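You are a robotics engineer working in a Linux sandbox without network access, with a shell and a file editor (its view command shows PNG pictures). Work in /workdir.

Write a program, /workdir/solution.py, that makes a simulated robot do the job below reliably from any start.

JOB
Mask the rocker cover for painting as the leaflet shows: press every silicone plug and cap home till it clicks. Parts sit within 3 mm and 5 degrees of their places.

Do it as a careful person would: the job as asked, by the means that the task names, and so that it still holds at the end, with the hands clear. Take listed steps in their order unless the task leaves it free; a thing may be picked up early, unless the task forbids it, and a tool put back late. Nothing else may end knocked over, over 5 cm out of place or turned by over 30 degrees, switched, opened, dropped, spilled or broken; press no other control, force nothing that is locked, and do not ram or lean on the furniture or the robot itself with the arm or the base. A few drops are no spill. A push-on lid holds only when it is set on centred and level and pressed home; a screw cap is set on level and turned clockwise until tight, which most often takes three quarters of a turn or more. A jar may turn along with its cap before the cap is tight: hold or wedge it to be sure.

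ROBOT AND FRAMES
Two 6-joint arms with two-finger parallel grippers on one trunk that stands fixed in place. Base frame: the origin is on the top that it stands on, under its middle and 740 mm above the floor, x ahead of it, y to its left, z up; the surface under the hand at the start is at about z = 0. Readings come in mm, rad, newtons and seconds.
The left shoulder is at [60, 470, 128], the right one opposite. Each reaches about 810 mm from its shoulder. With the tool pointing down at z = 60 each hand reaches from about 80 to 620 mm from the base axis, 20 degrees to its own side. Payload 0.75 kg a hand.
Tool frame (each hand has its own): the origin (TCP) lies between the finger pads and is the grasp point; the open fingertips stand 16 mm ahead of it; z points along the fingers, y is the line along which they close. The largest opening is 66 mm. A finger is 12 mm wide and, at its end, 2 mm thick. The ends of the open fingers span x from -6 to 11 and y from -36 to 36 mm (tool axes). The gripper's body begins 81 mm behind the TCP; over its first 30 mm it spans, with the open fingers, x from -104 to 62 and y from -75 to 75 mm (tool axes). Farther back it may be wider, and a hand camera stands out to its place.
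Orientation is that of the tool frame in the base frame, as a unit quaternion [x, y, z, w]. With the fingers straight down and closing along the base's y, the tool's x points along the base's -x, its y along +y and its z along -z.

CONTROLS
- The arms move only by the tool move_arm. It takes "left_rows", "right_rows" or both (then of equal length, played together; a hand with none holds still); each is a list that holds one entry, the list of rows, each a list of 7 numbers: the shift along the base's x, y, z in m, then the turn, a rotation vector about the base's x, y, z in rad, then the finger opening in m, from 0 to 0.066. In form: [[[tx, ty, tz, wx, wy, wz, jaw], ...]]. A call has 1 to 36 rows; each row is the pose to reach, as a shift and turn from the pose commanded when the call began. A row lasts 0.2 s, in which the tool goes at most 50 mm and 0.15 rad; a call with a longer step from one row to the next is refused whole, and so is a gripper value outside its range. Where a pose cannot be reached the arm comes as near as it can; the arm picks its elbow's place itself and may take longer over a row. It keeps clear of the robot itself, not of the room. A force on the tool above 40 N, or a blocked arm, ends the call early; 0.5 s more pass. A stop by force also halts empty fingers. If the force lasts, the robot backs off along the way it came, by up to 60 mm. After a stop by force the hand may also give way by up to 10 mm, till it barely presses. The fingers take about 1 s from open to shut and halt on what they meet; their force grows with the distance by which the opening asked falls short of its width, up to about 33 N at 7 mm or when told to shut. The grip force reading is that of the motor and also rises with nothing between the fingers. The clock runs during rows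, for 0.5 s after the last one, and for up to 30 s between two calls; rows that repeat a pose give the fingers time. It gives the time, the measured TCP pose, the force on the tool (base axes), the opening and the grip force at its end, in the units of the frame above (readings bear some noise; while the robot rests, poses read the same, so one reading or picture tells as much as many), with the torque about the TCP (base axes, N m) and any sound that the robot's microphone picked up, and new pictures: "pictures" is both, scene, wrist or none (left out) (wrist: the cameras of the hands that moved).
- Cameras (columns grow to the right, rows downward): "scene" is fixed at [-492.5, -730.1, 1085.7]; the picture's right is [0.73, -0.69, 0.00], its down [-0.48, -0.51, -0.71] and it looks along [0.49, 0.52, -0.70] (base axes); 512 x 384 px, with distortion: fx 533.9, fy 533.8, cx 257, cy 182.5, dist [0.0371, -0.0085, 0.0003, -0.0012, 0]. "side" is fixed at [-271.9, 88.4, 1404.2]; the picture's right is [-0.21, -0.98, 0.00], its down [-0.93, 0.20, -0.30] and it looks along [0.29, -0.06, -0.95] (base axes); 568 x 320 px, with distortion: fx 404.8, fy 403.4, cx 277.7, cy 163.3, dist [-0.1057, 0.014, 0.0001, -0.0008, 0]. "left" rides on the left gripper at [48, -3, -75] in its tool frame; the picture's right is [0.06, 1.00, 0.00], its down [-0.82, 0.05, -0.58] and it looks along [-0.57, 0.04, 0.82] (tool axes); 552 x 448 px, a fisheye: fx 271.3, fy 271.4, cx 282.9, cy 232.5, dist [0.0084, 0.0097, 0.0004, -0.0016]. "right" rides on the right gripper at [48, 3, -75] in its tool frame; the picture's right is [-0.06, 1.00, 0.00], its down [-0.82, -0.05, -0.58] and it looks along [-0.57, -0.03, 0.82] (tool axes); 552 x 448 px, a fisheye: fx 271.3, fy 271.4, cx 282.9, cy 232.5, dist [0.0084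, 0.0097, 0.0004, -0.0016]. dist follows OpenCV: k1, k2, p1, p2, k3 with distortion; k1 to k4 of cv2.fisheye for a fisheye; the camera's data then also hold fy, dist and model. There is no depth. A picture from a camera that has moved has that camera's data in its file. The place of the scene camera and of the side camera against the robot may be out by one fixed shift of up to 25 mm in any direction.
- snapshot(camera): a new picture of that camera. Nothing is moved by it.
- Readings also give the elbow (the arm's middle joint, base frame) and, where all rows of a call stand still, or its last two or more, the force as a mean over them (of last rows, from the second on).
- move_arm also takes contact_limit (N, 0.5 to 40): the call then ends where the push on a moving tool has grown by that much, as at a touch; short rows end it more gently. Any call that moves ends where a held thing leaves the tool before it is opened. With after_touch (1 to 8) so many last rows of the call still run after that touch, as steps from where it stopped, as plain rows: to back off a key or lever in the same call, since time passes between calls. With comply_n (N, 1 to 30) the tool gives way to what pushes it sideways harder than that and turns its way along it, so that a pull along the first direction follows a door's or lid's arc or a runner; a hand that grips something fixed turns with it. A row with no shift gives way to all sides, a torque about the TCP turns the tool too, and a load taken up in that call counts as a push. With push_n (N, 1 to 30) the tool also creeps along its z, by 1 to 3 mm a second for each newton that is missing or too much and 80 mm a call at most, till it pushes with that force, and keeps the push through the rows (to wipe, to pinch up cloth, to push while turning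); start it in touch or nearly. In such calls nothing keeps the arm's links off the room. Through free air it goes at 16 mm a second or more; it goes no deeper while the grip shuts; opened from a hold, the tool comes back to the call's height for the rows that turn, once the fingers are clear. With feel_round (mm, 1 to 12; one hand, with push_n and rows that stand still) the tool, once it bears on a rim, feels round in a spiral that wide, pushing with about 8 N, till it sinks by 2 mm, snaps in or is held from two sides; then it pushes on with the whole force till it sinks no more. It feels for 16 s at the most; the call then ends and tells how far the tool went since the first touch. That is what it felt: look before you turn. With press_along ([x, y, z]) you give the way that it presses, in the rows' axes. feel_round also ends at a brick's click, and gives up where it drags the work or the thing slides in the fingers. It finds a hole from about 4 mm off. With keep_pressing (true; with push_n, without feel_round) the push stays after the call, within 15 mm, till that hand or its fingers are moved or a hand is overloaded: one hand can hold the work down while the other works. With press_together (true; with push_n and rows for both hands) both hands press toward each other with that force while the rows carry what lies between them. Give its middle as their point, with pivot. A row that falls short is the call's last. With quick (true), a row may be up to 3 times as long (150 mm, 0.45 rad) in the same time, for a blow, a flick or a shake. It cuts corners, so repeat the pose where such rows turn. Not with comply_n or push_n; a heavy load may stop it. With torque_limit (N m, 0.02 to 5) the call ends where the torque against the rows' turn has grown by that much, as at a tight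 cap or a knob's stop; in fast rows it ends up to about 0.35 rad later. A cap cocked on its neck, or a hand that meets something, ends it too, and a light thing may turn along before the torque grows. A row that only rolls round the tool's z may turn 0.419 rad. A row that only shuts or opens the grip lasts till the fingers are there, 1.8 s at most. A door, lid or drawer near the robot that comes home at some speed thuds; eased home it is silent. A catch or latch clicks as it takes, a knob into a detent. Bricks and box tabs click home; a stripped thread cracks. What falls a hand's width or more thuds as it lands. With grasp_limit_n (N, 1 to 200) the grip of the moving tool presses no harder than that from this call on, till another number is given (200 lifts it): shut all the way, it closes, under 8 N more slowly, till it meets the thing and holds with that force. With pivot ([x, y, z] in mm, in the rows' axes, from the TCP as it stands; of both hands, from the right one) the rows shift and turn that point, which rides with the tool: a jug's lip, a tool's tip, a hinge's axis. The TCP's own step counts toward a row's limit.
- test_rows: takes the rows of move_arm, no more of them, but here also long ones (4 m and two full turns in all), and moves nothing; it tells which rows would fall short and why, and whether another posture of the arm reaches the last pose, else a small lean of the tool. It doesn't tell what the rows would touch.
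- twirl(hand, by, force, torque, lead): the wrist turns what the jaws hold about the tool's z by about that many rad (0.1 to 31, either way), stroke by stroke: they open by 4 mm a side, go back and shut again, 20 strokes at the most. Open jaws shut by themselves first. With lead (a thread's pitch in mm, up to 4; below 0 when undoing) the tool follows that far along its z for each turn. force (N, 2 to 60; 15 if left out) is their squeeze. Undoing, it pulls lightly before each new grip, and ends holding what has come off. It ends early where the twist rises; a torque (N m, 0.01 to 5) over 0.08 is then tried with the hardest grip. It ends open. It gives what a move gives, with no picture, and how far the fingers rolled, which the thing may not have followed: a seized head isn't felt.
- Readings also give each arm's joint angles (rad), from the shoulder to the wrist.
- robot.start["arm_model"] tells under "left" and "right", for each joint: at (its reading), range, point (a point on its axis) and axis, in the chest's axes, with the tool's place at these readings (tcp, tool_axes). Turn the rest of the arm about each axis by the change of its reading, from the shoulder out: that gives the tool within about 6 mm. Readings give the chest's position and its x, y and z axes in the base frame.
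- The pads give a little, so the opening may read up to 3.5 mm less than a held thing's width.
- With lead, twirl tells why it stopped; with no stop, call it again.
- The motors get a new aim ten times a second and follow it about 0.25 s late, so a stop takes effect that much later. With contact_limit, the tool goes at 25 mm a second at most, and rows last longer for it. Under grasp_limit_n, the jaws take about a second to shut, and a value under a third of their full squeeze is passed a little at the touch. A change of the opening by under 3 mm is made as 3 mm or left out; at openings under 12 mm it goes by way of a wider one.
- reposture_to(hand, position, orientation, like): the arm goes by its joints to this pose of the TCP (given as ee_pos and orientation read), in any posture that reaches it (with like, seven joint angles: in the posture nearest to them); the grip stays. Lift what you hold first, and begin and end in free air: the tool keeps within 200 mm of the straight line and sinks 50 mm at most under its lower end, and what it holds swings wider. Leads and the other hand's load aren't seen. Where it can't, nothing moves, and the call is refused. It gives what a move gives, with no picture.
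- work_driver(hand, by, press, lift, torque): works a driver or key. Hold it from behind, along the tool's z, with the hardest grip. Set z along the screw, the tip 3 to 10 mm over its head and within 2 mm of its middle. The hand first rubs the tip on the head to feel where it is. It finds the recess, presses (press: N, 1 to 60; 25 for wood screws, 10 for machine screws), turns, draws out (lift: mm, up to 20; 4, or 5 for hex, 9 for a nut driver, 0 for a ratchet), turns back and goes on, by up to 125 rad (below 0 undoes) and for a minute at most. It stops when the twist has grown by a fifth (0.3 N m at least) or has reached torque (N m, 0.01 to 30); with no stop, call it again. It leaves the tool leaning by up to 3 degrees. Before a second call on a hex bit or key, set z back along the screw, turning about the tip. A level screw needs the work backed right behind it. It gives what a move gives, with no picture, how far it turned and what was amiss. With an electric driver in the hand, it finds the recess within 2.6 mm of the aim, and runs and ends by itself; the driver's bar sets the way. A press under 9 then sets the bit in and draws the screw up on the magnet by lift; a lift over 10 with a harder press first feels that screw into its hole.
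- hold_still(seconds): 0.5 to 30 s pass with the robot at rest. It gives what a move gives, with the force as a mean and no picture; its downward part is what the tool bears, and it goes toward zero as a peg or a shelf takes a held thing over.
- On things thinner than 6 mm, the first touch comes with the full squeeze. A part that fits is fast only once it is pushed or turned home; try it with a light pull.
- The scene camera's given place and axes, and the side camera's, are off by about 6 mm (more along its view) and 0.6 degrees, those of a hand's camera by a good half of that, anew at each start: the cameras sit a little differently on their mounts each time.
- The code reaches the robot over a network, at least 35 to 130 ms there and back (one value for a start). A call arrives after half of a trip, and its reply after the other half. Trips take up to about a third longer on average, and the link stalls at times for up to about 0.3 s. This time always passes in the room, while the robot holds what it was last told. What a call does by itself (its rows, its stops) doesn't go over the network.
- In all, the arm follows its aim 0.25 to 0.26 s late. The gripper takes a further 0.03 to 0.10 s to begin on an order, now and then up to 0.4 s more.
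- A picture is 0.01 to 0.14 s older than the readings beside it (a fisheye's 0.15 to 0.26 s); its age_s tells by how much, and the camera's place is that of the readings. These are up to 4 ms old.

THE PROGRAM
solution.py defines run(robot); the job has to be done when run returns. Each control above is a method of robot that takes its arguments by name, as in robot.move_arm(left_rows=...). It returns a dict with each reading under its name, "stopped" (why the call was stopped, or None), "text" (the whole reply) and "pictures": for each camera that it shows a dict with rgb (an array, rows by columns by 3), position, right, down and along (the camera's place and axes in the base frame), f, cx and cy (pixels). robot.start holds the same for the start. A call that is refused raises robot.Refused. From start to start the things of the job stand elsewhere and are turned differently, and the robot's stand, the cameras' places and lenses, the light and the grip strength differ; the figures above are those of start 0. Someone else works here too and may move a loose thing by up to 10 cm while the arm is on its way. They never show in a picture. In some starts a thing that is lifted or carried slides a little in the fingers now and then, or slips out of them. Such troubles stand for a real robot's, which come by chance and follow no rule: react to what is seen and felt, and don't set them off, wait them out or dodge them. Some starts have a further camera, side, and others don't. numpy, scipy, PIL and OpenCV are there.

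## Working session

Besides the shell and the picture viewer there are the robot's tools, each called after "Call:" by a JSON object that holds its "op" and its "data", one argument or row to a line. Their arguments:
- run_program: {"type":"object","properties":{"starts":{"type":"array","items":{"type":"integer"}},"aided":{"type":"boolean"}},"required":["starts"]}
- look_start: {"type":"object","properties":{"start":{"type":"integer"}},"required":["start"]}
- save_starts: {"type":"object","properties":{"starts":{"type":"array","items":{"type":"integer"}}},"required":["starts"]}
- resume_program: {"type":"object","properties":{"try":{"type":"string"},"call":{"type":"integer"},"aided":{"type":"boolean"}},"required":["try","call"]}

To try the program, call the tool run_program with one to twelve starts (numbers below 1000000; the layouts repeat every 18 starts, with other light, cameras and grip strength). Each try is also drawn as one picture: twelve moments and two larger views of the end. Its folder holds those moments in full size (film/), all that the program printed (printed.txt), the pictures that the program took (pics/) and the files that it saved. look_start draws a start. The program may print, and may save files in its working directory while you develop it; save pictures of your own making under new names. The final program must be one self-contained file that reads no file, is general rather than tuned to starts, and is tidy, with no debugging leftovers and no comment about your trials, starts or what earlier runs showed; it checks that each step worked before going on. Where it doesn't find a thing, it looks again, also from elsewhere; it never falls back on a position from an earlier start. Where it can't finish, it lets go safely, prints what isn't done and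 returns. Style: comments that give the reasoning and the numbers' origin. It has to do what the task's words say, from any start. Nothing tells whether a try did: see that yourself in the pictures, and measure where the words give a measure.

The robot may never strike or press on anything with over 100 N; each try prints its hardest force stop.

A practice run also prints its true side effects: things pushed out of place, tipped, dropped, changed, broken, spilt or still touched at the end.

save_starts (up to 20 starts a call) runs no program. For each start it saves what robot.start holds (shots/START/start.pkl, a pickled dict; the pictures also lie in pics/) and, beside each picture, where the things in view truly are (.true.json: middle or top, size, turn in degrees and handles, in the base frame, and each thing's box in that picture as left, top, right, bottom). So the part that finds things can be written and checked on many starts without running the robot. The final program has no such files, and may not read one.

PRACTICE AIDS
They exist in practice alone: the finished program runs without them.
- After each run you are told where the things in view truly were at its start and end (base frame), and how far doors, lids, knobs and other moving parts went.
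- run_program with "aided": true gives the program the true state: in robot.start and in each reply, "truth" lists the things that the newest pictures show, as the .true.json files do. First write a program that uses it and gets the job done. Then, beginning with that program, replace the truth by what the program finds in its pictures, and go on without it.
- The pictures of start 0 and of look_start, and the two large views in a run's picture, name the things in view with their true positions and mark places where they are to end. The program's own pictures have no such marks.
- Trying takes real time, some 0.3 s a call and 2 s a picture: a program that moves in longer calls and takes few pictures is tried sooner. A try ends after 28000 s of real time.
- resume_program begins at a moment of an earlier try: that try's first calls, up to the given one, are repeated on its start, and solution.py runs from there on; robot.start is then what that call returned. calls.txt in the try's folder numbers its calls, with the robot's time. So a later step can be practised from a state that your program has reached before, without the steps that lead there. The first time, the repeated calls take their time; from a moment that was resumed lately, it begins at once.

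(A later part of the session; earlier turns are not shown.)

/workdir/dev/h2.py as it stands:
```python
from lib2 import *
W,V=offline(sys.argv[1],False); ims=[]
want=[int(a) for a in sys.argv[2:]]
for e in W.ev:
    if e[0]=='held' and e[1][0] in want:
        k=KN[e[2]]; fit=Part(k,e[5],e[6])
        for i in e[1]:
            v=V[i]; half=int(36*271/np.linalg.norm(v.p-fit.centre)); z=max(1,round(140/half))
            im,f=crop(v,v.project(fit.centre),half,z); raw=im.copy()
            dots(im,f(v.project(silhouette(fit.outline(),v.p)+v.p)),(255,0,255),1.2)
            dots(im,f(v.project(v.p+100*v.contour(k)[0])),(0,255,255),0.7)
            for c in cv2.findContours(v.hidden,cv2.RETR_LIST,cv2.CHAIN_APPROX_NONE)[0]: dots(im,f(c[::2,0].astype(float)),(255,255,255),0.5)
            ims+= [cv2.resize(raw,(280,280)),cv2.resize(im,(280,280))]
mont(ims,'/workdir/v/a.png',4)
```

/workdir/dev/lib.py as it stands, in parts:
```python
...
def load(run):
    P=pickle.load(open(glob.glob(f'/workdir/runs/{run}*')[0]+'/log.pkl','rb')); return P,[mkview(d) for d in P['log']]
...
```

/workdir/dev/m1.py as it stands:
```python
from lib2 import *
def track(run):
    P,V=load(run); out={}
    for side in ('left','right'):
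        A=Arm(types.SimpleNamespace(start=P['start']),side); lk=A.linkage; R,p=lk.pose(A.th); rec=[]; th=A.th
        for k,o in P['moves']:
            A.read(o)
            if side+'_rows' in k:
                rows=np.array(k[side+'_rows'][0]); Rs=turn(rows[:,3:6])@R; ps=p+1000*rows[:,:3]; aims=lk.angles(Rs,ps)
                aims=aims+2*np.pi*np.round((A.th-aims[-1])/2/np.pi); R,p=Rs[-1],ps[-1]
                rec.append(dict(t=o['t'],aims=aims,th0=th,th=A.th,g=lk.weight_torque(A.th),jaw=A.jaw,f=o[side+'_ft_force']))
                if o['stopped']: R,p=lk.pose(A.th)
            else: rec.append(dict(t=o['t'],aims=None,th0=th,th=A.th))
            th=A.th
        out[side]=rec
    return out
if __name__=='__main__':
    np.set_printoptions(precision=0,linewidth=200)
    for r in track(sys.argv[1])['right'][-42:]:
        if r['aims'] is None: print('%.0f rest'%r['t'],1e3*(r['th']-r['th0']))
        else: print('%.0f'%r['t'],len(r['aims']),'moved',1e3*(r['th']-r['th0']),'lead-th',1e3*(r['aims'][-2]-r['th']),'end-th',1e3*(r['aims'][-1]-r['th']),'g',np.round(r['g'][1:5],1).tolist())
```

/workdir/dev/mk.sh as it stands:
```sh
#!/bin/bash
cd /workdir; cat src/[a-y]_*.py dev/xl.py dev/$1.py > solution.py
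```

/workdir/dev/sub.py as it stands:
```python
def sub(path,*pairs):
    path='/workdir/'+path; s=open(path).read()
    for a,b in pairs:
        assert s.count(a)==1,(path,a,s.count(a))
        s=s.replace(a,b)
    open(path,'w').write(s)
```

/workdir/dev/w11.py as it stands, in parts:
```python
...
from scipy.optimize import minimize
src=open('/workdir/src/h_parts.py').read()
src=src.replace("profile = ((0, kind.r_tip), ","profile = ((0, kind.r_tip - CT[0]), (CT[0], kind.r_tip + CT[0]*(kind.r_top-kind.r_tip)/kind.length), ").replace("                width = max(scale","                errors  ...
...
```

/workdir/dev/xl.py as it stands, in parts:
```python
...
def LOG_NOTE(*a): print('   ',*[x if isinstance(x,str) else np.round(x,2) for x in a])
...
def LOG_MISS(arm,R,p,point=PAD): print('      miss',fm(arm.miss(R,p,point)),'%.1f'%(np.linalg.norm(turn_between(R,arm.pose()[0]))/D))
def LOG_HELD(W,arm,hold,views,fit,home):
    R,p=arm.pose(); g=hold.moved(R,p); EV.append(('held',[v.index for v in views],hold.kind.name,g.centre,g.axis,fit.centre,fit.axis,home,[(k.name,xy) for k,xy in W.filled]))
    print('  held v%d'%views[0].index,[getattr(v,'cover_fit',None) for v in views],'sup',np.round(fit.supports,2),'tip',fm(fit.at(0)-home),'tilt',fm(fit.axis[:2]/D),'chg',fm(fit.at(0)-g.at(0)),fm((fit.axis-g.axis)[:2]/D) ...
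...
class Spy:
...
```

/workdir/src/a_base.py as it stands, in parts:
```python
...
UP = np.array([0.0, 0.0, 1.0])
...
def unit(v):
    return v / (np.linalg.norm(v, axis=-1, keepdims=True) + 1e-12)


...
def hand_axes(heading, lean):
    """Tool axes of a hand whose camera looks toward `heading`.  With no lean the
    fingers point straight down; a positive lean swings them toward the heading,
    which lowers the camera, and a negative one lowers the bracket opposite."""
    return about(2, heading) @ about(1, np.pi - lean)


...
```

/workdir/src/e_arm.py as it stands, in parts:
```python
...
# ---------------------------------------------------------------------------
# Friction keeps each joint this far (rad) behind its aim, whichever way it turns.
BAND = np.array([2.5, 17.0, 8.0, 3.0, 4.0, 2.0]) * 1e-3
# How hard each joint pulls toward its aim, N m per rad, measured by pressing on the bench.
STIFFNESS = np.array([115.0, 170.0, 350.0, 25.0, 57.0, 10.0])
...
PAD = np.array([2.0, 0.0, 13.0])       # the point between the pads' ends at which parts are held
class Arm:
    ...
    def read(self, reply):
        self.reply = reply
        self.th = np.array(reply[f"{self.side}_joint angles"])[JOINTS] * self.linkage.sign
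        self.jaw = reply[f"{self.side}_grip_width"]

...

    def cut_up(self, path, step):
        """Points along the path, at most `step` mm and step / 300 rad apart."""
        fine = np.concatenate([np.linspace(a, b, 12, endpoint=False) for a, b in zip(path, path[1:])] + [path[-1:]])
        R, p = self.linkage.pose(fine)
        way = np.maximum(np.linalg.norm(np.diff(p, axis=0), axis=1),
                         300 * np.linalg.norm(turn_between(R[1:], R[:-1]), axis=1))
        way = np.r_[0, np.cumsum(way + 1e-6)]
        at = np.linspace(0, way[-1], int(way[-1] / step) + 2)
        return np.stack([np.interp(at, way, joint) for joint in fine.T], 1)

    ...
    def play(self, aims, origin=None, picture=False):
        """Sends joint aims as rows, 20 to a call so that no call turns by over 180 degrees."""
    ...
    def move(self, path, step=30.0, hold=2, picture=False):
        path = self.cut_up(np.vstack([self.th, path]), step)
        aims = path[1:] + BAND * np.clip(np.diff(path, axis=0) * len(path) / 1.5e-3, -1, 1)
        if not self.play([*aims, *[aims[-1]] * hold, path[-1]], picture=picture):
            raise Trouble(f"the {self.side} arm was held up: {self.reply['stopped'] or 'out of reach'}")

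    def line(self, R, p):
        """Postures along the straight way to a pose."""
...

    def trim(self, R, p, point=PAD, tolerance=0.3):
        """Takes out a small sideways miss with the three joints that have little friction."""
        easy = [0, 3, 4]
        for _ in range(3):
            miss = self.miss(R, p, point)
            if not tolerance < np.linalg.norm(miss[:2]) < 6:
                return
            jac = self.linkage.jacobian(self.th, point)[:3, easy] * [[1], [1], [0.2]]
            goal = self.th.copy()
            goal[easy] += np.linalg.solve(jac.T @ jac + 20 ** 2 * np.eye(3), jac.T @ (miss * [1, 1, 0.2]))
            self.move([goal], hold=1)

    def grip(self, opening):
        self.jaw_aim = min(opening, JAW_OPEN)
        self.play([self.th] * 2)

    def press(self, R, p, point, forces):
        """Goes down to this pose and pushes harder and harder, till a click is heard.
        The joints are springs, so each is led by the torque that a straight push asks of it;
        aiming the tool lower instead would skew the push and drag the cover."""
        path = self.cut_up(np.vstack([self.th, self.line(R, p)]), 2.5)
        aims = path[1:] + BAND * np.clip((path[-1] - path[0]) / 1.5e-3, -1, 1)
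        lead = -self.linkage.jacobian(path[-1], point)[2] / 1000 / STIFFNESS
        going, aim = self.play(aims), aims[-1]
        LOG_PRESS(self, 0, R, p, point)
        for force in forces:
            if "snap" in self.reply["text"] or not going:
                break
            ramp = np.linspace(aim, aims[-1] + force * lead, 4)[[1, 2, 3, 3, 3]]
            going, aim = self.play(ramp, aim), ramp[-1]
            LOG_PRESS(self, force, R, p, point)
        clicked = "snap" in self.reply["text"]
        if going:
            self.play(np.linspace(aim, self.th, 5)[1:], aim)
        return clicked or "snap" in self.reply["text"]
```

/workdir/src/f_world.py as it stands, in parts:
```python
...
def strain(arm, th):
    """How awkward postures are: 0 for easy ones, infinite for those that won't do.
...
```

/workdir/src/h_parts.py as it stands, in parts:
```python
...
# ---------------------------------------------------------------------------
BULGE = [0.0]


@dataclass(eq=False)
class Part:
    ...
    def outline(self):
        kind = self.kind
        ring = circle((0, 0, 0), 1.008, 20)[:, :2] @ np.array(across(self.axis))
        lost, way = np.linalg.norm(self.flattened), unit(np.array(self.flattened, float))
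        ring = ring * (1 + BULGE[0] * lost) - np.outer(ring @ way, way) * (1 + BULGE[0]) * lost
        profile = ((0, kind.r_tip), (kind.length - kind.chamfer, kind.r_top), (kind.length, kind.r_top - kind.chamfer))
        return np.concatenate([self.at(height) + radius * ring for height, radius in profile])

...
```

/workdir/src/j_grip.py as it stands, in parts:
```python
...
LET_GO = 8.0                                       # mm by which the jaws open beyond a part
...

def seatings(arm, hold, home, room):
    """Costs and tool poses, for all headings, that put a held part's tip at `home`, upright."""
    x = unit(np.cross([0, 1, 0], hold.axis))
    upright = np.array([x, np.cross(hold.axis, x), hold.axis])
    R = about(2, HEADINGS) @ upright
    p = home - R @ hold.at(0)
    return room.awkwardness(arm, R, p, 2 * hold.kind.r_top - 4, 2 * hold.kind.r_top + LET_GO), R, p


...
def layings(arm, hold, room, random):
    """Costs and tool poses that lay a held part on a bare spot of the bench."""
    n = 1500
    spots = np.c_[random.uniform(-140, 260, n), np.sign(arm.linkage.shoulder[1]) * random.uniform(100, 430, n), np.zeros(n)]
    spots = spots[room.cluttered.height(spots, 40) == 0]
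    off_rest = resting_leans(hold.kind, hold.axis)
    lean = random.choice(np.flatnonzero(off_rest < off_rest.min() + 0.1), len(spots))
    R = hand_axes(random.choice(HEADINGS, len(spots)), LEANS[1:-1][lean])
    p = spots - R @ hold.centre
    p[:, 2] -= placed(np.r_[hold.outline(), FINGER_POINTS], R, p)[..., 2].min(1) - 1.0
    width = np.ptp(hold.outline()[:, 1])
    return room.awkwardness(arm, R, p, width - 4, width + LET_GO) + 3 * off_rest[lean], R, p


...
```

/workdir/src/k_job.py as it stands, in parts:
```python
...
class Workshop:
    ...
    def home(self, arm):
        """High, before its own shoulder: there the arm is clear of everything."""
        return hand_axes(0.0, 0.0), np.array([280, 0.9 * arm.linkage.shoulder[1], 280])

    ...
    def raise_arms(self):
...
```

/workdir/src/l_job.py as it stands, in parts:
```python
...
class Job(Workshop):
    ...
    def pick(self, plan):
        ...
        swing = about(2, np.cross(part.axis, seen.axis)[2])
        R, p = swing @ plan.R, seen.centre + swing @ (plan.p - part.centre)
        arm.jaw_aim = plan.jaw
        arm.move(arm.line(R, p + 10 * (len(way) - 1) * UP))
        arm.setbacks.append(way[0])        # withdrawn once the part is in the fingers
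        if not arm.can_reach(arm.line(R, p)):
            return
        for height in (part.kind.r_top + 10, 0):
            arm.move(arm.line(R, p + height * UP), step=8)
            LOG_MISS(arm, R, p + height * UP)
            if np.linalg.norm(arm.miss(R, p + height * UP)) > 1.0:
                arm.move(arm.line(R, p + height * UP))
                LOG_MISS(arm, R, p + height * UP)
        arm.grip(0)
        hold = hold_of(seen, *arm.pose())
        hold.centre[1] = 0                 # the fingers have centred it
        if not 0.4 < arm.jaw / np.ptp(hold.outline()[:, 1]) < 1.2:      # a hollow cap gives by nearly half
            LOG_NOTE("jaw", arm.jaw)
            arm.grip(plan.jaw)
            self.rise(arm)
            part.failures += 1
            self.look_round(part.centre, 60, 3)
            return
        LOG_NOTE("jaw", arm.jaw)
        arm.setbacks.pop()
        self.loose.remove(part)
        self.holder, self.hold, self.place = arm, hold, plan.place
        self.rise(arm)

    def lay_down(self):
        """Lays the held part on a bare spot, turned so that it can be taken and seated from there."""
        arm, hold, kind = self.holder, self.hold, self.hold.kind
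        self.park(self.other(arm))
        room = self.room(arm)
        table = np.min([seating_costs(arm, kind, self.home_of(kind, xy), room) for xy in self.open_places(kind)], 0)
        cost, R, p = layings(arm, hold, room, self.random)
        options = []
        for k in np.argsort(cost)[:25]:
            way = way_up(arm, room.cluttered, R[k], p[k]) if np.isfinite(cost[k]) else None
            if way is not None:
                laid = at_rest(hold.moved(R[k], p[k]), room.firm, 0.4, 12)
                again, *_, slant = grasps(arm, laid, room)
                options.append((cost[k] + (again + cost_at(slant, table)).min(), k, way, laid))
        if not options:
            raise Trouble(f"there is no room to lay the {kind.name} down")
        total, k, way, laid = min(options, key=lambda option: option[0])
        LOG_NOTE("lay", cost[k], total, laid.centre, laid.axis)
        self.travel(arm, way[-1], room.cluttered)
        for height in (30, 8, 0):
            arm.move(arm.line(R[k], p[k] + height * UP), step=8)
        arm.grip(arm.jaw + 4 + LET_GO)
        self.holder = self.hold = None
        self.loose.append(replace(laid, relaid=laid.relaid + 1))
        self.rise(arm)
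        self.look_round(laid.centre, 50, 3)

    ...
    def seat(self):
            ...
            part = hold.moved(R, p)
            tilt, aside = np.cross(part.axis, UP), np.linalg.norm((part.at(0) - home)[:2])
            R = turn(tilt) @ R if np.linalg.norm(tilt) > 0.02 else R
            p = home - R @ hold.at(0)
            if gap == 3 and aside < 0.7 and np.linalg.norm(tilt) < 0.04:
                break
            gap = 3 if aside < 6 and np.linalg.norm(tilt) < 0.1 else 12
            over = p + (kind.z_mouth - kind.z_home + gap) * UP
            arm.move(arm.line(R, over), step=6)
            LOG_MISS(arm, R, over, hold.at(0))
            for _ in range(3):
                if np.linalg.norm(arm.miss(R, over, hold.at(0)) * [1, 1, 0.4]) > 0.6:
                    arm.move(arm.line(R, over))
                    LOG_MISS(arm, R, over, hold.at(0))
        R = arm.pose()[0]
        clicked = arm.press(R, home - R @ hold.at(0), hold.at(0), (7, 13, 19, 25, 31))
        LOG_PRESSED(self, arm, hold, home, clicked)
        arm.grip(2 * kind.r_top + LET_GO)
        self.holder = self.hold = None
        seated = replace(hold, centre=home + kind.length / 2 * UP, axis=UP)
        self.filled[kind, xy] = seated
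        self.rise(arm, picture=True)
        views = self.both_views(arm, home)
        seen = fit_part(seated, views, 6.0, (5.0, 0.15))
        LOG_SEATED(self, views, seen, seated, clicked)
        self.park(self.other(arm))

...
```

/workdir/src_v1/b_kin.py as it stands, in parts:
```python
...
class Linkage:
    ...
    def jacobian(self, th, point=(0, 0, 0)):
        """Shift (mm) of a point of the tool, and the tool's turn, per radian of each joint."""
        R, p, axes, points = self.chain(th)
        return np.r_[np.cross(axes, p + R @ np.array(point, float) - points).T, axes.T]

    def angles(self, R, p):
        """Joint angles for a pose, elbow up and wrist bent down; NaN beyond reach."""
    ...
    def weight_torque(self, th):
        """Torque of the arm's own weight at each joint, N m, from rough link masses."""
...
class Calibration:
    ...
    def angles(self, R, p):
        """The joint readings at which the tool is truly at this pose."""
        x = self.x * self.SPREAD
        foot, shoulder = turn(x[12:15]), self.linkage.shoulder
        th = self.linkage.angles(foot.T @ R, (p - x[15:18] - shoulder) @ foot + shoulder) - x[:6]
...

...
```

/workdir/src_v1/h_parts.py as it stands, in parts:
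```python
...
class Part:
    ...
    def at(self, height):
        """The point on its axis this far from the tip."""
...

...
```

```bash
cd /workdir/dev; python3 - <<'E'
from sub import sub
sub('src/h_parts.py',('BULGE = [0.0]\n\n\n',''),
('''        lost, way = np.linalg.norm(self.flattened), unit(np.array(self.flattened, float))
        ring = ring * (1 + BULGE[0] * lost) - np.outer(ring @ way, way) * (1 + BULGE[0]) * lost
''','''        ring -= np.outer(ring @ self.flattened, unit(np.array(self.flattened)))
'''))
sub('dev/m1.py',("r['aims'][-2]","r['aims'][-2:][0]"))
E
python3 m1.py 021_start22 | sed -E 's/\. / /g; s/\.\]/]/g; s/ +/ /g'
```

```text
106 13 moved [ 857 -618 368 -398 -250 224] lead-th [ 7 11 8 -5 -22 8] end-th [ 5 28 -0 -2 -18 6] g [2.3, 4.4, 0.1, 0.1]
111 20 moved [ -236 330 -169 -122 -137 -1934] lead-th [ 10 10 11 -22 -46 18] end-th [ 10 10 11 -22 -46 18] g [4.6, 4.1, -0.1, 0.0]
112 1 moved [0 0 0 0 0 0] lead-th [ 12 -7 19 -19 -42 20] end-th [ 12 -7 19 -19 -42 20] g [4.6, 4.1, -0.1, 0.0]
115 12 moved [ 380 475 -594 21 614 1000] lead-th [ 13 21 -5 -11 -15 7] end-th [ 11 3 4 -14 -20 6] g [8.1, 4.0, 0.0, -0.3]
119 13 moved [ -26 -909 885 28 -562 710] lead-th [ 12 17 9 -10 -22 22] end-th [ 14 34 1 -13 -18 19] g [1.5, 4.5, 0.1, 0.1]
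122 8 moved [-604 150 -619 35 492 -413] lead-th [ 15 24 2 -14 -12 13] end-th [ 18 6 11 -17 -16 16] g [2.8, 4.6, 0.0, 0.1]
133 20 moved [ 39 471 61 255 2 -1866] lead-th [ 7 -24 22 -15 -46 90] end-th [ 9 -0 25 -1 -46 -7] g [5.8, 3.9, -0.3, -0.4]
136 14 moved [ 31 263 42 138 -2 -1089] lead-th [ -1 10 15 13 -40 -11] end-th [ -4 -7 8 10 -36 -9] g [6.9, 3.0, -0.3, -0.7]
141 20 moved [-291 -553 792 1288 -956 312] lead-th [ 16 38 -25 12 27 -84] end-th [ 32 4 19 98 -38 -78] g [2.9, 3.2, -0.4, -0.5]
143 5 moved [ 26 -78 91 159 -140 23] lead-th [ 37 15 14 115 -27 -95] end-th [ 33 32 6 110 -22 -96] g [2.3, 3.3, -0.3, -0.5]
147 16 moved [ 517 282 -746 -1852 398 2347] lead-th [ 18 29 -11 -29 -16 33] end-th [ 16 12 -3 -26 -20 32] g [5.6, 4.3, -0.0, 0.2]
149 4 moved [ 7 -1 -6 -2 -4 18] lead-th [ 14 -14 -3 -21 -22 23] end-th [ 12 3 3 -24 -18 21] g [5.6, 4.3, 0.0, 0.2]
151 10 moved [ -7 68 106 5 -176 -21] lead-th [ 12 33 -3 -25 -19 33] end-th [ 15 17 -11 -28 -15 35] g [5.7, 3.9, -0.0, 0.2]
153 4 moved [ 3 21 -24 -3 11 10] lead-th [ 17 25 -8 -29 -19 35] end-th [ 14 8 0 -27 -23 34] g [5.9, 3.9, -0.0, 0.2]
155 6 moved [ 0 28 43 3 -75 -1] lead-th [ 15 29 1 -27 -26 34] end-th [ 15 12 -6 -30 -23 37] g [5.9, 3.7, -0.0, 0.2]
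156 4 moved [ 0 3 -5 0 -4 0] lead-th [ 15 30 -15 -34 -16 35] end-th [ 15 14 -7 -31 -18 36] g [6.0, 3.7, -0.0, 0.2]
157 2 moved [0 0 0 0 0 0] lead-th [ 15 14 -7 -31 -18 36] end-th [ 15 14 -7 -31 -18 36] g [6.0, 3.7, -0.0, 0.2]
160 9 moved [ -2 -113 -98 -3 208 0] lead-th [ 16 -6 -9 -26 -16 32] end-th [ 16 11 -1 -24 -19 30] g [5.6, 4.3, -0.0, 0.2]
163 8 moved [-455 -70 157 85 -51 -782] lead-th [ 17 -14 23 -20 -48 34] end-th [ 19 3 15 -23 -44 36] g [4.8, 4.0, -0.1, 0.1]
165 6 moved [ 2 45 44 -5 -85 10] lead-th [ 22 20 17 -32 -48 39] end-th [ 20 3 9 -29 -44 37] g [4.9, 3.8, -0.1, 0.1]
167 6 moved [ 3 49 28 0 -81 -9] lead-th [ 20 22 15 -26 -50 35] end-th [ 18 5 7 -30 -47 37] g [5.1, 3.6, -0.1, 0.1]
168 4 moved [ -5 24 10 7 -36 -12] lead-th [ 18 20 13 -30 -47 42] end-th [ 21 3 5 -33 -43 44] g [5.2, 3.4, -0.1, 0.1]
170 2 moved [ 0 -1 -1 2 1 -3] lead-th [ 21 4 6 -35 -44 47] end-th [ 21 4 6 -35 -44 47] g [5.2, 3.5, -0.1, 0.1]
172 9 moved [ 2 -140 -95 -21 222 31] lead-th [ 19 -9 3 -29 -37 35] end-th [ 19 8 11 -25 -41 32] g [4.7, 4.1, -0.1, 0.1]
176 16 moved [ 99 44 -38 -37 94 -1162] lead-th [ 8 9 13 -2 -54 2] end-th [ 6 -8 22 1 -58 4] g [4.8, 3.9, -0.1, -0.1]
181 20 moved [ 162 -21 31 -342 -75 2307] lead-th [ 16 12 3 -26 -16 -61] end-th [ 14 14 1 -27 -16 38] g [4.9, 4.1, 0.2, 0.1]
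184 13 moved [ -15 0 2 -23 -26 1002] lead-th [ 2 22 -6 -4 -6 10] end-th [ 4 35 -15 -1 -1 8] g [4.8, 4.0, 0.3, 0.1]
189 20 moved [-205 302 -332 149 429 1319] lead-th [ -9 16 -7 21 -19 -2] end-th [ -7 -1 1 18 -24 -4] g [6.7, 3.6, 0.2, -0.4]
193 16 moved [ -443 -466 648 1146 -598 -1330] lead-th [-10 22 9 53 -0 -73] end-th [ -8 39 0 49 4 -70] g [3.1, 3.7, -0.3, -0.1]
195 4 moved [ 0 28 -9 -3 0 -22] lead-th [ -4 45 -5 43 -2 -63] end-th [ -7 28 4 46 2 -62] g [3.3, 3.6, -0.3, -0.1]
197 10 moved [ -2 162 77 232 -115 -309] lead-th [ -3 52 2 54 6 -70] end-th [ -4 34 -6 51 10 -68] g [3.8, 2.8, -0.2, -0.2]
199 4 moved [ 0 0 -7 -3 1 5] lead-th [ 1 46 -11 58 3 -70] end-th [ -1 35 -3 55 7 -72] g [3.8, 2.8, -0.2, -0.2]
201 6 moved [ 9 78 26 131 -38 -155] lead-th [ -5 53 -5 43 14 -66] end-th [ -8 36 -12 39 18 -64] g [4.0, 2.4, -0.2, -0.3]
202 4 moved [ -5 0 -10 -14 5 7] lead-th [-11 30 -17 36 22 -60] end-th [ -9 35 -9 39 18 -63] g [4.1, 2.5, -0.2, -0.3]
203 2 moved [0 0 0 0 0 0] lead-th [ -9 35 -9 39 18 -63] end-th [ -9 35 -9 39 18 -63] g [4.1, 2.5, -0.2, -0.3]
206 8 moved [ -5 -193 -54 -267 100 340] lead-th [ -3 21 -12 42 5 -58] end-th [ -4 38 -4 45 1 -60] g [3.4, 3.4, -0.3, -0.1]
211 20 moved [ 371 316 -503 -140 434 -1414] lead-th [ -5 10 4 -8 -25 66] end-th [ 14 24 -21 -16 -5 -5] g [6.4, 3.9, -0.4, -0.2]
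216 20 moved [ 393 312 -525 -161 442 -1448] lead-th [-12 -19 36 3 -58 58] end-th [ 8 -5 11 -4 -37 -17] g [8.8, 4.0, -0.6, -0.3]
218 10 moved [ 141 105 -182 -52 153 -526] lead-th [ 2 -6 19 1 -40 -21] end-th [ -1 -23 27 4 -45 -19] g [9.4, 3.9, -0.5, -0.4]
220 5 moved [ 0 0 63 5 -68 -45] lead-th [ 1 -45 30 11 -44 -21] end-th [ -0 -28 22 8 -40 -19] g [9.3, 3.9, -0.5, -0.4]
225 rest [ 0 -2 0 0 0 0]
226 rest [0 0 0 0 0 0]
```

```bash
cd /workdir; cat > dev/e16.py <<'E'
def run(robot):
    W=Job(Spy(robot)); W.raise_arms(); rec=[]; rng=np.random.default_rng(0)
    for A,s in zip(W.arms,(1,-1)):
        for y,h,l in ((330,-0.8,0.0),(250,0.3,-0.5),(170,-1.4,0.6),(90,-0.5,0.2),(10,-2.2,0.3),(-60,-1.2,0.7),(-130,-1.3,0.8)):
            th=A.linkage.angles(hand_axes(s*h,l),np.array([235,s*y,200.]))
            if not np.isfinite(strain(A,th)): continue
            A.move([th]); A.move([th]); base=A.th.copy(); aim=base.copy(); seq=[]
            amp=np.array([12,45,28,25,20,25])*1e-3
            for f in (-1,0,0.5,1,1.2,1.4,0.7,0,-0.5,-1,-1.2,-1.4,0):
                new=base+f*amp; A.play([new]*3,aim); aim=new; seq.append((new,A.th.copy()))
            rec.append((A.side,base,A.linkage.weight_torque(base),np.array(seq)))
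        A.move([A.linkage.angles(*W.home(A))])
    pickle.dump(rec,open('fr.pkl','wb'))
E
dev/mk.sh e16
```

```text
(no output)
```

Call:
{"op": "run_program", "data": {
  "starts": [22,3,7]
}}

```text
start 22: the program crashed; ended at 133 s after 94 calls; force stops 0; side effects: none; picture: runs/022_start22/film.png
truly, at the start (base frame, mm): yellow filler plug middle [161.0, 300.0, 16.0], turned -60.0 degrees; red well plug middle [274.0, 176.0, 15.0], turned 137.0 degrees; red well plug middle [279.0, 308.0, 28.0], turned -90.0 degrees; red well plug middle [359.0, 235.0, 28.0], turned -25.0 degrees; blue thread plug middle [192.0, 382.0, 6.0], turned -102.0 degrees; blue thread plug middle [336.0, 288.0, 27.0], turned -90.0 degrees; blue thread plug middle [244.0, 407.0, 6.0], turned -94.0 degrees; blue thread plug middle [318.0, 335.0, 18.0], turned 76.0 degrees; orange stub cap middle [351.0, -296.0, 21.0], turned 140.0 degrees; orange stub cap middle [224.0, -350.0, 9.0], turned -82.0 degrees; green stud cap middle [274.0, -247.0, 24.0], turned -90.0 degrees; green stud cap middle [258.0, -329.0, 18.0], turned 118.0 degrees; green stud cap middle [338.0, -259.0, 18.0], turned 173.0 degrees; green stud cap middle [193.0, -290.0, 18.0], turned 88.0 degrees; rocker cover middle [270.0, -10.0, 34.0], turned -90.0 degrees; plug board middle [274.0, 270.0, 10.0], turned -90.0 degrees
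truly, at the end (base frame, mm): yellow filler plug middle [161.0, 300.0, 16.0], turned -60.0 degrees; red well plug middle [274.0, 176.0, 15.0], turned 137.0 degrees; red well plug middle [279.0, 308.0, 28.0], turned -90.0 degrees; red well plug middle [359.0, 235.0, 28.0], turned -25.0 degrees; blue thread plug middle [192.0, 382.0, 6.0], turned -102.0 degrees; blue thread plug middle [336.0, 288.0, 27.0], turned -90.0 degrees; blue thread plug middle [244.0, 407.0, 6.0], turned -94.0 degrees; blue thread plug middle [318.0, 335.0, 18.0], turned 76.0 degrees; orange stub cap middle [351.0, -296.0, 21.0], turned 140.0 degrees; orange stub cap middle [224.0, -350.0, 9.0], turned -82.0 degrees; green stud cap middle [274.0, -247.0, 24.0], turned -90.0 degrees; green stud cap middle [258.0, -329.0, 18.0], turned 118.0 degrees; green stud cap middle [338.0, -259.0, 18.0], turned 173.0 degrees; green stud cap middle [193.0, -290.0, 18.0], turned 88.0 degrees; rocker cover middle [270.0, -10.0, 34.0], turned -90.0 degrees; cap board middle [269.0, -275.0, 11.0], turned -90.0 degrees
  !! stopped in row 3 (left hand): the arm was blocked (upper arm on something outside); the commanded pose is now the measured one []
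Traceback (most recent call last):
  File "solution.py", line 1905, in run
    new=base+f*amp; A.play([new]*3,aim); aim=new; seq.append((new,A.th.copy()))
                    ~~~~~~^^^^^^^^^^^^^
  File "solution.py", line 695, in play
    self.read(self.robot.move_arm(**self.rows(chunk, origin), **options))
              ~~~~~~~~~~~~~~~~~~~^^^^^^^^^^^^^^^^^^^^^^^^^^^^^^^^^^^^^^^
  File "solution.py", line 1893, in move_arm
    o=s.r.move_arm(**k); MOVES.append((k,{a:b for a,b in o.items() if a not in('pictures','truth')}))
Refused: row 1 steps farther than a row can; nothing moved

start 3: the program crashed; ended at 9 s after 3 calls; force stops 0; side effects: none; picture: runs/022_start3/film.png
truly, at the start (base frame, mm): yellow filler plug middle [231.0, 379.0, 16.0], turned -2.0 degrees; red well plug middle [216.0, 238.0, 28.0], turned -90.0 degrees; red well plug middle [279.0, 308.0, 28.0], turned -90.0 degrees; red well plug middle [279.0, 238.0, 28.0], turned -90.0 degrees; blue thread plug middle [361.0, 316.0, 18.0], turned 81.0 degrees; blue thread plug middle [404.0, 220.0, 6.0], turned 13.0 degrees; blue thread plug middle [380.0, 275.0, 15.0], turned -12.0 degrees; blue thread plug middle [350.0, 173.0, 6.0], turned -61.0 degrees; orange stub cap middle [236.0, -262.0, 21.0], turned 171.0 degrees; orange stub cap middle [302.0, -371.0, 9.0], turned 91.0 degrees; green stud cap middle [337.0, -229.0, 18.0], turned 117.0 degrees; green stud cap middle [235.0, -306.0, 18.0], turned 56.0 degrees; green stud cap middle [176.0, -326.0, 18.0], turned 36.0 degrees; green stud cap middle [274.0, -239.0, 18.0], turned 61.0 degrees; masking leaflet middle [507.0, -24.0, 133.0], turned -98.0 degrees; rocker cover middle [270.0, -10.0, 34.0], turned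 -90.0 degrees
truly, at the end (base frame, mm): yellow filler plug middle [231.0, 379.0, 16.0], turned -2.0 degrees; red well plug middle [216.0, 238.0, 28.0], turned -90.0 degrees; red well plug middle [279.0, 308.0, 28.0], turned -90.0 degrees; red well plug middle [279.0, 238.0, 28.0], turned -90.0 degrees; blue thread plug middle [361.0, 316.0, 18.0], turned 81.0 degrees; blue thread plug middle [404.0, 220.0, 6.0], turned 13.0 degrees; blue thread plug middle [380.0, 275.0, 15.0], turned -12.0 degrees; blue thread plug middle [350.0, 173.0, 6.0], turned -61.0 degrees; orange stub cap middle [236.0, -262.0, 21.0], turned 171.0 degrees; orange stub cap middle [302.0, -371.0, 9.0], turned 91.0 degrees; green stud cap middle [337.0, -229.0, 18.0], turned 117.0 degrees; green stud cap middle [235.0, -306.0, 18.0], turned 56.0 degrees; green stud cap middle [176.0, -326.0, 18.0], turned 36.0 degrees; green stud cap middle [274.0, -239.0, 18.0], turned 61.0 degrees; plug board middle [274.0, 270.0, 10.0], turned -90.0 degrees; cap board middle [260.0, -273.0, 11.0], turned -95.0 degrees
  !! stopped in row 9 (left hand): the arm was blocked (upper arm on something outside); the commanded pose is now the measured one []
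Traceback (most recent call last):
  File "solution.py", line 1902, in run
    A.move([th]); A.move([th]); base=A.th.copy(); aim=base.copy(); seq=[]
    ~~~~~~^^^^^^
  File "solution.py", line 705, in move
    raise Trouble(f"the {self.side} arm was held up: {self.reply['stopped'] or 'out of reach'}")
<run_path>.Trouble: the left arm was held up: stopped in row 9 (left hand): the arm was blocked (upper arm on something outside); the commanded pose is now the measured one

start 7: the program crashed; ended at 132 s after 94 calls; force stops 0; side effects: none; picture: runs/022_start7/film.png
truly, at the start (base frame, mm): yellow filler plug middle [162.0, 376.0, 16.0], turned -83.0 degrees; red well plug middle [386.0, 259.0, 12.0], turned 84.0 degrees; red well plug middle [279.0, 358.0, 28.0], turned -90.0 degrees; red well plug middle [269.0, 228.0, 14.0], turned 121.0 degrees; blue thread plug middle [336.0, 222.0, 6.0], turned 118.0 degrees; blue thread plug middle [240.0, 401.0, 14.0], turned 70.0 degrees; blue thread plug middle [291.0, 321.0, 18.0], turned 27.0 degrees; blue thread plug middle [181.0, 214.0, 6.0], turned 69.0 degrees; orange stub cap middle [288.0, -144.0, 13.0], turned 94.0 degrees; orange stub cap middle [232.0, -176.0, 21.0], turned -95.0 degrees; green stud cap middle [264.0, -281.0, 18.0], turned 12.0 degrees; green stud cap middle [233.0, -218.0, 18.0], turned -124.0 degrees; green stud cap middle [184.0, -274.0, 18.0], turned 90.0 degrees; green stud cap middle [363.0, -313.0, 6.0], turned 115.0 degrees; masking leaflet middle [530.0, -24.0, 133.0], turned -88.0 degrees; rocker cover middle [270.0, 40.0, 34.0], turned -90.0 degrees
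truly, at the end (base frame, mm): yellow filler plug middle [162.0, 376.0, 16.0], turned -83.0 degrees; red well plug middle [386.0, 259.0, 12.0], turned 84.0 degrees; red well plug middle [279.0, 358.0, 28.0], turned -90.0 degrees; red well plug middle [269.0, 228.0, 14.0], turned 121.0 degrees; blue thread plug middle [336.0, 222.0, 6.0], turned 118.0 degrees; blue thread plug middle [240.0, 401.0, 14.0], turned 70.0 degrees; blue thread plug middle [291.0, 321.0, 18.0], turned 27.0 degrees; blue thread plug middle [181.0, 214.0, 6.0], turned 69.0 degrees; orange stub cap middle [288.0, -144.0, 13.0], turned 94.0 degrees; orange stub cap middle [232.0, -176.0, 21.0], turned -95.0 degrees; green stud cap middle [264.0, -281.0, 18.0], turned 12.0 degrees; green stud cap middle [233.0, -218.0, 18.0], turned -124.0 degrees; green stud cap middle [184.0, -274.0, 18.0], turned 90.0 degrees; green stud cap middle [363.0, -313.0, 6.0], turned 115.0 degrees; rocker cover middle [270.0, 40.0, 34.0], turned -90.0 degrees; cap board middle [269.0, -225.0, 11.0], turned -90.0 degrees
Traceback (most recent call last):
  File "solution.py", line 1905, in run
    new=base+f*amp; A.play([new]*3,aim); aim=new; seq.append((new,A.th.copy()))
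                    ~~~~~~^^^^^^^^^^^^^
  File "solution.py", line 695, in play
    self.read(self.robot.move_arm(**self.rows(chunk, origin), **options))
              ~~~~~~~~~~~~~~~~~~~^^^^^^^^^^^^^^^^^^^^^^^^^^^^^^^^^^^^^^^
  File "solution.py", line 1893, in move_arm
    o=s.r.move_arm(**k); MOVES.append((k,{a:b for a,b in o.items() if a not in('pictures','truth')}))
Refused: row 1 steps farther than a row can; nothing moved
```

```bash
cd /workdir; sed -i 's/((330,-0.8,0.0),(250,0.3,-0.5),(170,-1.4,0.6)/((230,-0.8,0.0),(200,0.3,-0.5),(130,-1.4,0.4)/; s/A.play(\[new\]\*3,aim)/A.play([(new+aim)\/2,new,new,new],aim)/' dev/e16.py; dev/mk.sh e16
```

```text
(no output)
```

Call:
{"op": "run_program", "data": {
  "starts": [22,7]
}}

```text
start 22: the program ran to its end; ended at 349 s after 220 calls; force stops 0; side effects: none; picture: runs/023_start22/film.png
truly, at the start (base frame, mm): yellow filler plug middle [161.0, 300.0, 16.0], turned -60.0 degrees; red well plug middle [274.0, 176.0, 15.0], turned 137.0 degrees; red well plug middle [279.0, 308.0, 28.0], turned -90.0 degrees; red well plug middle [359.0, 235.0, 28.0], turned -25.0 degrees; blue thread plug middle [192.0, 382.0, 6.0], turned -102.0 degrees; blue thread plug middle [336.0, 288.0, 27.0], turned -90.0 degrees; blue thread plug middle [244.0, 407.0, 6.0], turned -94.0 degrees; blue thread plug middle [318.0, 335.0, 18.0], turned 76.0 degrees; orange stub cap middle [351.0, -296.0, 21.0], turned 140.0 degrees; orange stub cap middle [224.0, -350.0, 9.0], turned -82.0 degrees; green stud cap middle [274.0, -247.0, 24.0], turned -90.0 degrees; green stud cap middle [258.0, -329.0, 18.0], turned 118.0 degrees; green stud cap middle [338.0, -259.0, 18.0], turned 173.0 degrees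; green stud cap middle [193.0, -290.0, 18.0], turned 88.0 degrees; rocker cover middle [270.0, -10.0, 34.0], turned -90.0 degrees; plug board middle [274.0, 270.0, 10.0], turned -90.0 degrees
truly, at the end (base frame, mm): yellow filler plug middle [161.0, 300.0, 16.0], turned -60.0 degrees; red well plug middle [274.0, 176.0, 15.0], turned 137.0 degrees; red well plug middle [279.0, 308.0, 28.0], turned -90.0 degrees; red well plug middle [359.0, 235.0, 28.0], turned -25.0 degrees; blue thread plug middle [192.0, 382.0, 6.0], turned -102.0 degrees; blue thread plug middle [336.0, 288.0, 27.0], turned -90.0 degrees; blue thread plug middle [244.0, 407.0, 6.0], turned -94.0 degrees; blue thread plug middle [318.0, 335.0, 18.0], turned 76.0 degrees; orange stub cap middle [351.0, -296.0, 21.0], turned 140.0 degrees; orange stub cap middle [224.0, -350.0, 9.0], turned -82.0 degrees; green stud cap middle [274.0, -247.0, 24.0], turned -90.0 degrees; green stud cap middle [258.0, -329.0, 18.0], turned 118.0 degrees; green stud cap middle [338.0, -259.0, 18.0], turned 173.0 degrees; green stud cap middle [193.0, -290.0, 18.0], turned 88.0 degrees; plug board middle [274.0, 270.0, 10.0], turned -90.0 degrees; cap board middle [269.0, -275.0, 11.0], turned -90.0 degrees

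start 7: the program ran to its end; ended at 345 s after 220 calls; force stops 0; side effects: none; picture: runs/023_start7/film.png
truly, at the start (base frame, mm): yellow filler plug middle [162.0, 376.0, 16.0], turned -83.0 degrees; red well plug middle [386.0, 259.0, 12.0], turned 84.0 degrees; red well plug middle [279.0, 358.0, 28.0], turned -90.0 degrees; red well plug middle [269.0, 228.0, 14.0], turned 121.0 degrees; blue thread plug middle [336.0, 222.0, 6.0], turned 118.0 degrees; blue thread plug middle [240.0, 401.0, 14.0], turned 70.0 degrees; blue thread plug middle [291.0, 321.0, 18.0], turned 27.0 degrees; blue thread plug middle [181.0, 214.0, 6.0], turned 69.0 degrees; orange stub cap middle [288.0, -144.0, 13.0], turned 94.0 degrees; orange stub cap middle [232.0, -176.0, 21.0], turned -95.0 degrees; green stud cap middle [264.0, -281.0, 18.0], turned 12.0 degrees; green stud cap middle [233.0, -218.0, 18.0], turned -124.0 degrees; green stud cap middle [184.0, -274.0, 18.0], turned 90.0 degrees; green stud cap middle [363.0, -313.0, 6.0], turned 115.0 degrees; masking leaflet middle [530.0, -24.0, 133.0], turned -88.0 degrees; rocker cover middle [270.0, 40.0, 34.0], turned -90.0 degrees
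truly, at the end (base frame, mm): yellow filler plug middle [162.0, 376.0, 16.0], turned -83.0 degrees; red well plug middle [386.0, 259.0, 12.0], turned 84.0 degrees; red well plug middle [279.0, 358.0, 28.0], turned -90.0 degrees; red well plug middle [269.0, 228.0, 14.0], turned 121.0 degrees; blue thread plug middle [336.0, 222.0, 6.0], turned 118.0 degrees; blue thread plug middle [240.0, 401.0, 14.0], turned 70.0 degrees; blue thread plug middle [291.0, 321.0, 18.0], turned 27.0 degrees; blue thread plug middle [181.0, 214.0, 6.0], turned 69.0 degrees; orange stub cap middle [288.0, -144.0, 13.0], turned 94.0 degrees; orange stub cap middle [232.0, -176.0, 21.0], turned -95.0 degrees; green stud cap middle [264.0, -281.0, 18.0], turned 12.0 degrees; green stud cap middle [233.0, -218.0, 18.0], turned -124.0 degrees; green stud cap middle [184.0, -274.0, 18.0], turned 90.0 degrees; green stud cap middle [363.0, -313.0, 6.0], turned 115.0 degrees; plug board middle [274.0, 320.0, 10.0], turned -90.0 degrees; cap board middle [269.0, -225.0, 11.0], turned -90.0 degrees
```

```bash
cd /workdir/dev; cat > m2.py <<'E'
import pickle,glob,numpy as np
np.set_printoptions(precision=1,suppress=True,linewidth=200)
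for f in sorted(glob.glob('/workdir/runs/023*/fr.pkl')):
    print(f)
    for side,base,g,seq in pickle.load(open(f,'rb')):
        e=1e3*(seq[:,0]-seq[:,1]); up=e[[3,4,5]]; dn=e[[9,10,11]]
        print(side[0],'g',g[1:5],'b',(up.mean(0)-dn.mean(0))/2,'sd',(up.std(0)+dn.std(0))/2)
    print(e[:,1],e[:,2],e[:,0],sep='\n')
E
python3 m2.py
```

```text
/workdir/runs/023_start22/fr.pkl
l g [ 4.6  4.7 -0.   0.1] b [ 0.1 15.7  6.1  3.3  2.2 -1. ] sd [1.7 0.9 2.7 1.7 1.2 3.7]
l g [ 6.   4.4  0.2 -0.1] b [ 0.9 16.3  6.4  3.5  3.7  1.2] sd [1.6 1.1 2.  2.1 1.2 2.2]
l g [5.3 4.9 0.2 0.4] b [-0.1 17.8  3.6  4.7  2.2 -0.8] sd [1.2 1.9 0.9 0.6 1.3 2.8]
l g [ 7.2  4.8 -0.2  0.2] b [ 1.2 19.   5.6  2.2  3.   1.8] sd [1.7 1.2 1.3 1.4 0.9 3.2]
l g [9.1 4.7 0.3 0.2] b [ 0.1 26.  -1.1  3.8  6.  -0.3] sd [1.  1.3 2.7 1.4 0.8 2. ]
l g [ 8.7  5.1 -0.   0.6] b [ 0.7 23.2 -1.1  2.5  5.8  0.3] sd [1.  1.3 1.1 3.6 1.7 3.4]
l g [10.2  5.2  0.   0.7] b [ 0.1 28.  -5.9  6.7  8.5 -2.2] sd [0.9 2.5 4.5 1.6 1.9 2.5]
r g [4.6 4.7 0.  0.2] b [-0.3 17.2  3.6  3.5  3.5  0.7] sd [0.7 1.7 1.4 2.4 2.5 1.3]
r g [ 6.   4.4 -0.2 -0.1] b [ 0.4 16.8  6.6  5.   3.8  1.7] sd [0.9 1.3 1.5 1.7 0.9 1.8]
r g [ 5.3  4.9 -0.2  0.4] b [ 1.2 17.8  2.4  1.5  4.5  2. ] sd [1.1 1.3 1.  0.4 0.8 2. ]
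r g [7.1 4.8 0.2 0.2] b [ 2.2 20.7  1.9  1.3  4.3  1. ] sd [0.9 1.3 1.  2.3 1.6 2. ]
r g [ 9.1  4.7 -0.3  0.2] b [ 1.7 22.3 -0.7  2.2  3.3  2.2] sd [1.7 1.8 3.3 1.2 1.7 2.9]
r g [8.7 5.1 0.  0.6] b [ 1.6 26.7 -2.4  2.   4.8  0.5] sd [1.2 1.3 1.6 1.5 1.6 3.4]
r g [10.1  5.2 -0.   0.7] b [ 1.2 28.3 -6.2  4.3  8.2 -0.2] sd [1.4 2.7 3.6 3.1 2.1 3.7]
[-20.   25.   27.5  28.   33.   37.    5.5 -21.  -18.5 -24.  -22.  -26.   26. ]
[ -8.   -2.   -6.   -7.  -15.4 -20.8 -22.4  -9.  -13.   -4.   -0.6  -1.2 -11. ]
[ 0.   0.   1.  -2.   0.4  0.8 -1.6 -3.  -2.  -1.  -2.4 -4.8  0. ]
/workdir/runs/023_start7/fr.pkl
l g [ 4.6  4.7 -0.   0.2] b [ 2.1 13.8  8.4  1.   4.2  2.8] sd [0.7 1.4 1.3 0.5 1.2 2.7]
l g [ 6.   4.4  0.2 -0.1] b [ 1.2 17.3  5.4  3.8  3.3  0.5] sd [1.3 1.1 1.  0.9 1.4 2.2]
l g [5.3 4.9 0.2 0.4] b [ 1.2 16.2  4.3  3.   3.8 -1.3] sd [0.9 0.6 1.6 3.2 1.5 2.4]
l g [ 7.1  4.8 -0.2  0.2] b [ 1.4 17.8  4.9  1.7  3.7  1.2] sd [1.  1.4 2.2 1.5 2.3 2.6]
l g [9.1 4.7 0.3 0.2] b [ 1.4 24.2 -2.7  3.3  6.  -0.7] sd [0.7 1.4 3.4 1.4 2.1 1.2]
l g [ 8.6  5.1 -0.   0.6] b [ 1.9 24.7 -0.1  4.8  5.7 -1.5] sd [0.8 1.2 1.1 3.1 0.5 2.7]
l g [10.1  5.2  0.   0.7] b [ 1.4 27.  -7.1  5.5 10.2 -2.7] sd [0.9 2.3 2.3 2.5 1.5 1.3]
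r g [4.6 4.7 0.  0.2] b [ 3.1 15.2  4.9  2.   3.8  2.5] sd [1.5 1.9 1.2 1.6 1.8 3.3]
r g [ 6.   4.4 -0.2 -0.1] b [ 0.9 17.7  3.9  1.8  5.   0.8] sd [1.3 1.7 0.8 1.9 0.7 1.7]
r g [ 5.3  4.9 -0.2  0.4] b [ 0.4 15.8  5.1  3.   1.8 -2.2] sd [1.6 2.  1.9 2.1 0.9 1.3]
r g [7.1 4.8 0.2 0.2] b [ 2.2 18.8  2.6  4.5  2.8  1. ] sd [1.2 1.8 2.2 0.9 1.7 1.5]
r g [ 9.1  4.7 -0.3  0.2] b [ 2.1 22.5 -1.6  3.   5.3  3.8] sd [1.  1.9 1.6 1.9 1.7 0.7]
r g [8.6 5.1 0.  0.6] b [ 1.7 22.2  1.3  6.   4.2 -1.8] sd [0.7 0.9 1.4 2.  2.4 2.1]
r g [10.1  5.2 -0.   0.7] b [ 2.2 27.8 -5.9  2.8  7.2  3.3] sd [1.1 0.7 2.  3.2 1.5 4.3]
[-17.   28.   36.5  40.   42.   42.   10.5  -8.  -11.5 -15.  -14.  -14.   28. ]
[ -9.   -7.  -14.  -21.  -24.4 -25.8 -24.4 -18.  -12.  -11.  -14.6 -10.2  -2. ]
[ 2.   4.   3.   4.   6.4  2.8  1.4 -1.   0.   1.  -0.4 -0.8  2. ]
```

```bash
cd /workdir/dev; python3 - <<'E'
from sub import sub
s=open('/workdir/src/e_arm.py').read()
a=s.index('    def trim('); b=s.index('    def grip(')
s=s[:a]+'''    def reach(self, R, p, point=PAD, tolerance=0.8, step=8.0):
        """Goes straight to a pose and corrects the miss, which is about a millimetre a move.
        A small sideways miss is taken out by the wrist, which has the least friction."""
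        self.move(self.line(R, p), step)
        for _ in range(4):
            miss = self.miss(R, p, point)
            LOG_MISS(self, R, p, point)
            if np.linalg.norm(miss[:2]) > 2 or abs(miss[2]) > 2 * tolerance + 0.5:
                self.move(self.line(R, p))
            elif np.linalg.norm(miss[:2]) > tolerance:
                jac = self.linkage.jacobian(self.th, point)[:, 3:]
                swing = np.linalg.lstsq(np.r_[jac[:2], 30 * jac[3:]], np.r_[miss[:2], 0, 0, 0], rcond=None)[0]
                self.move([self.th + np.r_[0, 0, 0, swing]])
            else:
                return

'''+s[b:]
open('/workdir/src/e_arm.py','w').write(s)
sub('src/e_arm.py',
('''# Friction keeps each joint this far (rad) behind its aim, whichever way it turns.
BAND = np.array([2.5, 17.0, 8.0, 3.0, 4.0, 2.0]) * 1e-3
''',''),
('    def cut_up(self','''    def band(self, th):
        """How far (rad) friction keeps each joint behind its aim, whichever way it turns.
        Measured by swinging the joints to and fro; it grows with the weight that they bear."""
        return np.hypot([1.3, 10, 6.5, 3, 3.3, 1], [0, 2.4, 0, 0, 9, 0] * self.linkage.weight_torque(th)) / 1000

    def cut_up(self'''),
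('aims = path[1:] + BAND * np.clip(np.diff','aims = path[1:] + self.band(path[1:]) * np.clip(np.diff'),
('aims = path[1:] + BAND * np.clip((path[-1]','aims = path[1:] + self.band(path[1:]) * np.clip((path[-1]'))
sub('src/l_job.py',
('''            arm.move(arm.line(R, p + height * UP), step=8)
            LOG_MISS(arm, R, p + height * UP)
            if np.linalg.norm(arm.miss(R, p + height * UP)) > 1.0:
                arm.move(arm.line(R, p + height * UP))
                LOG_MISS(arm, R, p + height * UP)
''','''            arm.reach(R, p + height * UP, tolerance=1.0 if height else 0.7)
'''),
('''        hold.centre[1] = 0                 # the fingers have centred it
''','''        hold.centre[1] = 0                 # the fingers have centred it
'''),
('''        LOG_NOTE("jaw", arm.jaw)
        arm.setbacks.pop()
''','''        LOG_NOTE("jaw", arm.jaw)
        if part.kind.cap and abs(hold.axis[1]) < 0.5:      # it shows about 1 mm wider than the jaws read
            hold.flattened = np.array([0, max(0, 1 - (arm.jaw + 1) / (2 * part.kind.r_top)), 0])
        arm.setbacks.pop()
'''),
('''            arm.move(arm.line(R, over), step=6)
            LOG_MISS(arm, R, over, hold.at(0))
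            for _ in range(3):
                if np.linalg.norm(arm.miss(R, over, hold.at(0)) * [1, 1, 0.4]) > 0.6:
                    arm.move(arm.line(R, over))
                    LOG_MISS(arm, R, over, hold.at(0))
''','''            arm.reach(R, over, hold.at(0), tolerance=0.4)
'''),
('replace(laid, relaid=laid.relaid + 1)','replace(laid, relaid=laid.relaid + 1, flattened=(0, 0, 0))'),
('kind.length / 2 * UP, axis=UP)','kind.length / 2 * UP, axis=UP, flattened=(0, 0, 0))'),
('width = np.ptp(hold.outline()[:, 1])','width = np.ptp(hold.outline()[:, 1])') if 0 else ('arm.grip(arm.jaw + 4 + LET_GO)','arm.grip(width_in_jaws(hold) + LET_GO)'),
('arm.jaw / np.ptp(hold.outline()[:, 1])','arm.jaw / width_in_jaws(hold)'))
sub('src/j_grip.py',('    width = np.ptp(hold.outline()[:, 1])\n','    width = width_in_jaws(hold)\n'),
('def seatings(','''def width_in_jaws(hold):
    return np.ptp(replace(hold, flattened=(0, 0, 0)).outline()[:, 1])


def seatings('''))
sub('dev/xl.py',("fit.centre,fit.axis,home,","fit.centre,fit.axis,home,fit.flattened,"))
sub('dev/h2.py',('Part(k,e[5],e[6])','Part(k,e[5],e[6],flattened=e[8])'))
E
cd ..; dev/mk.sh e15
```

```text
(no output)
```

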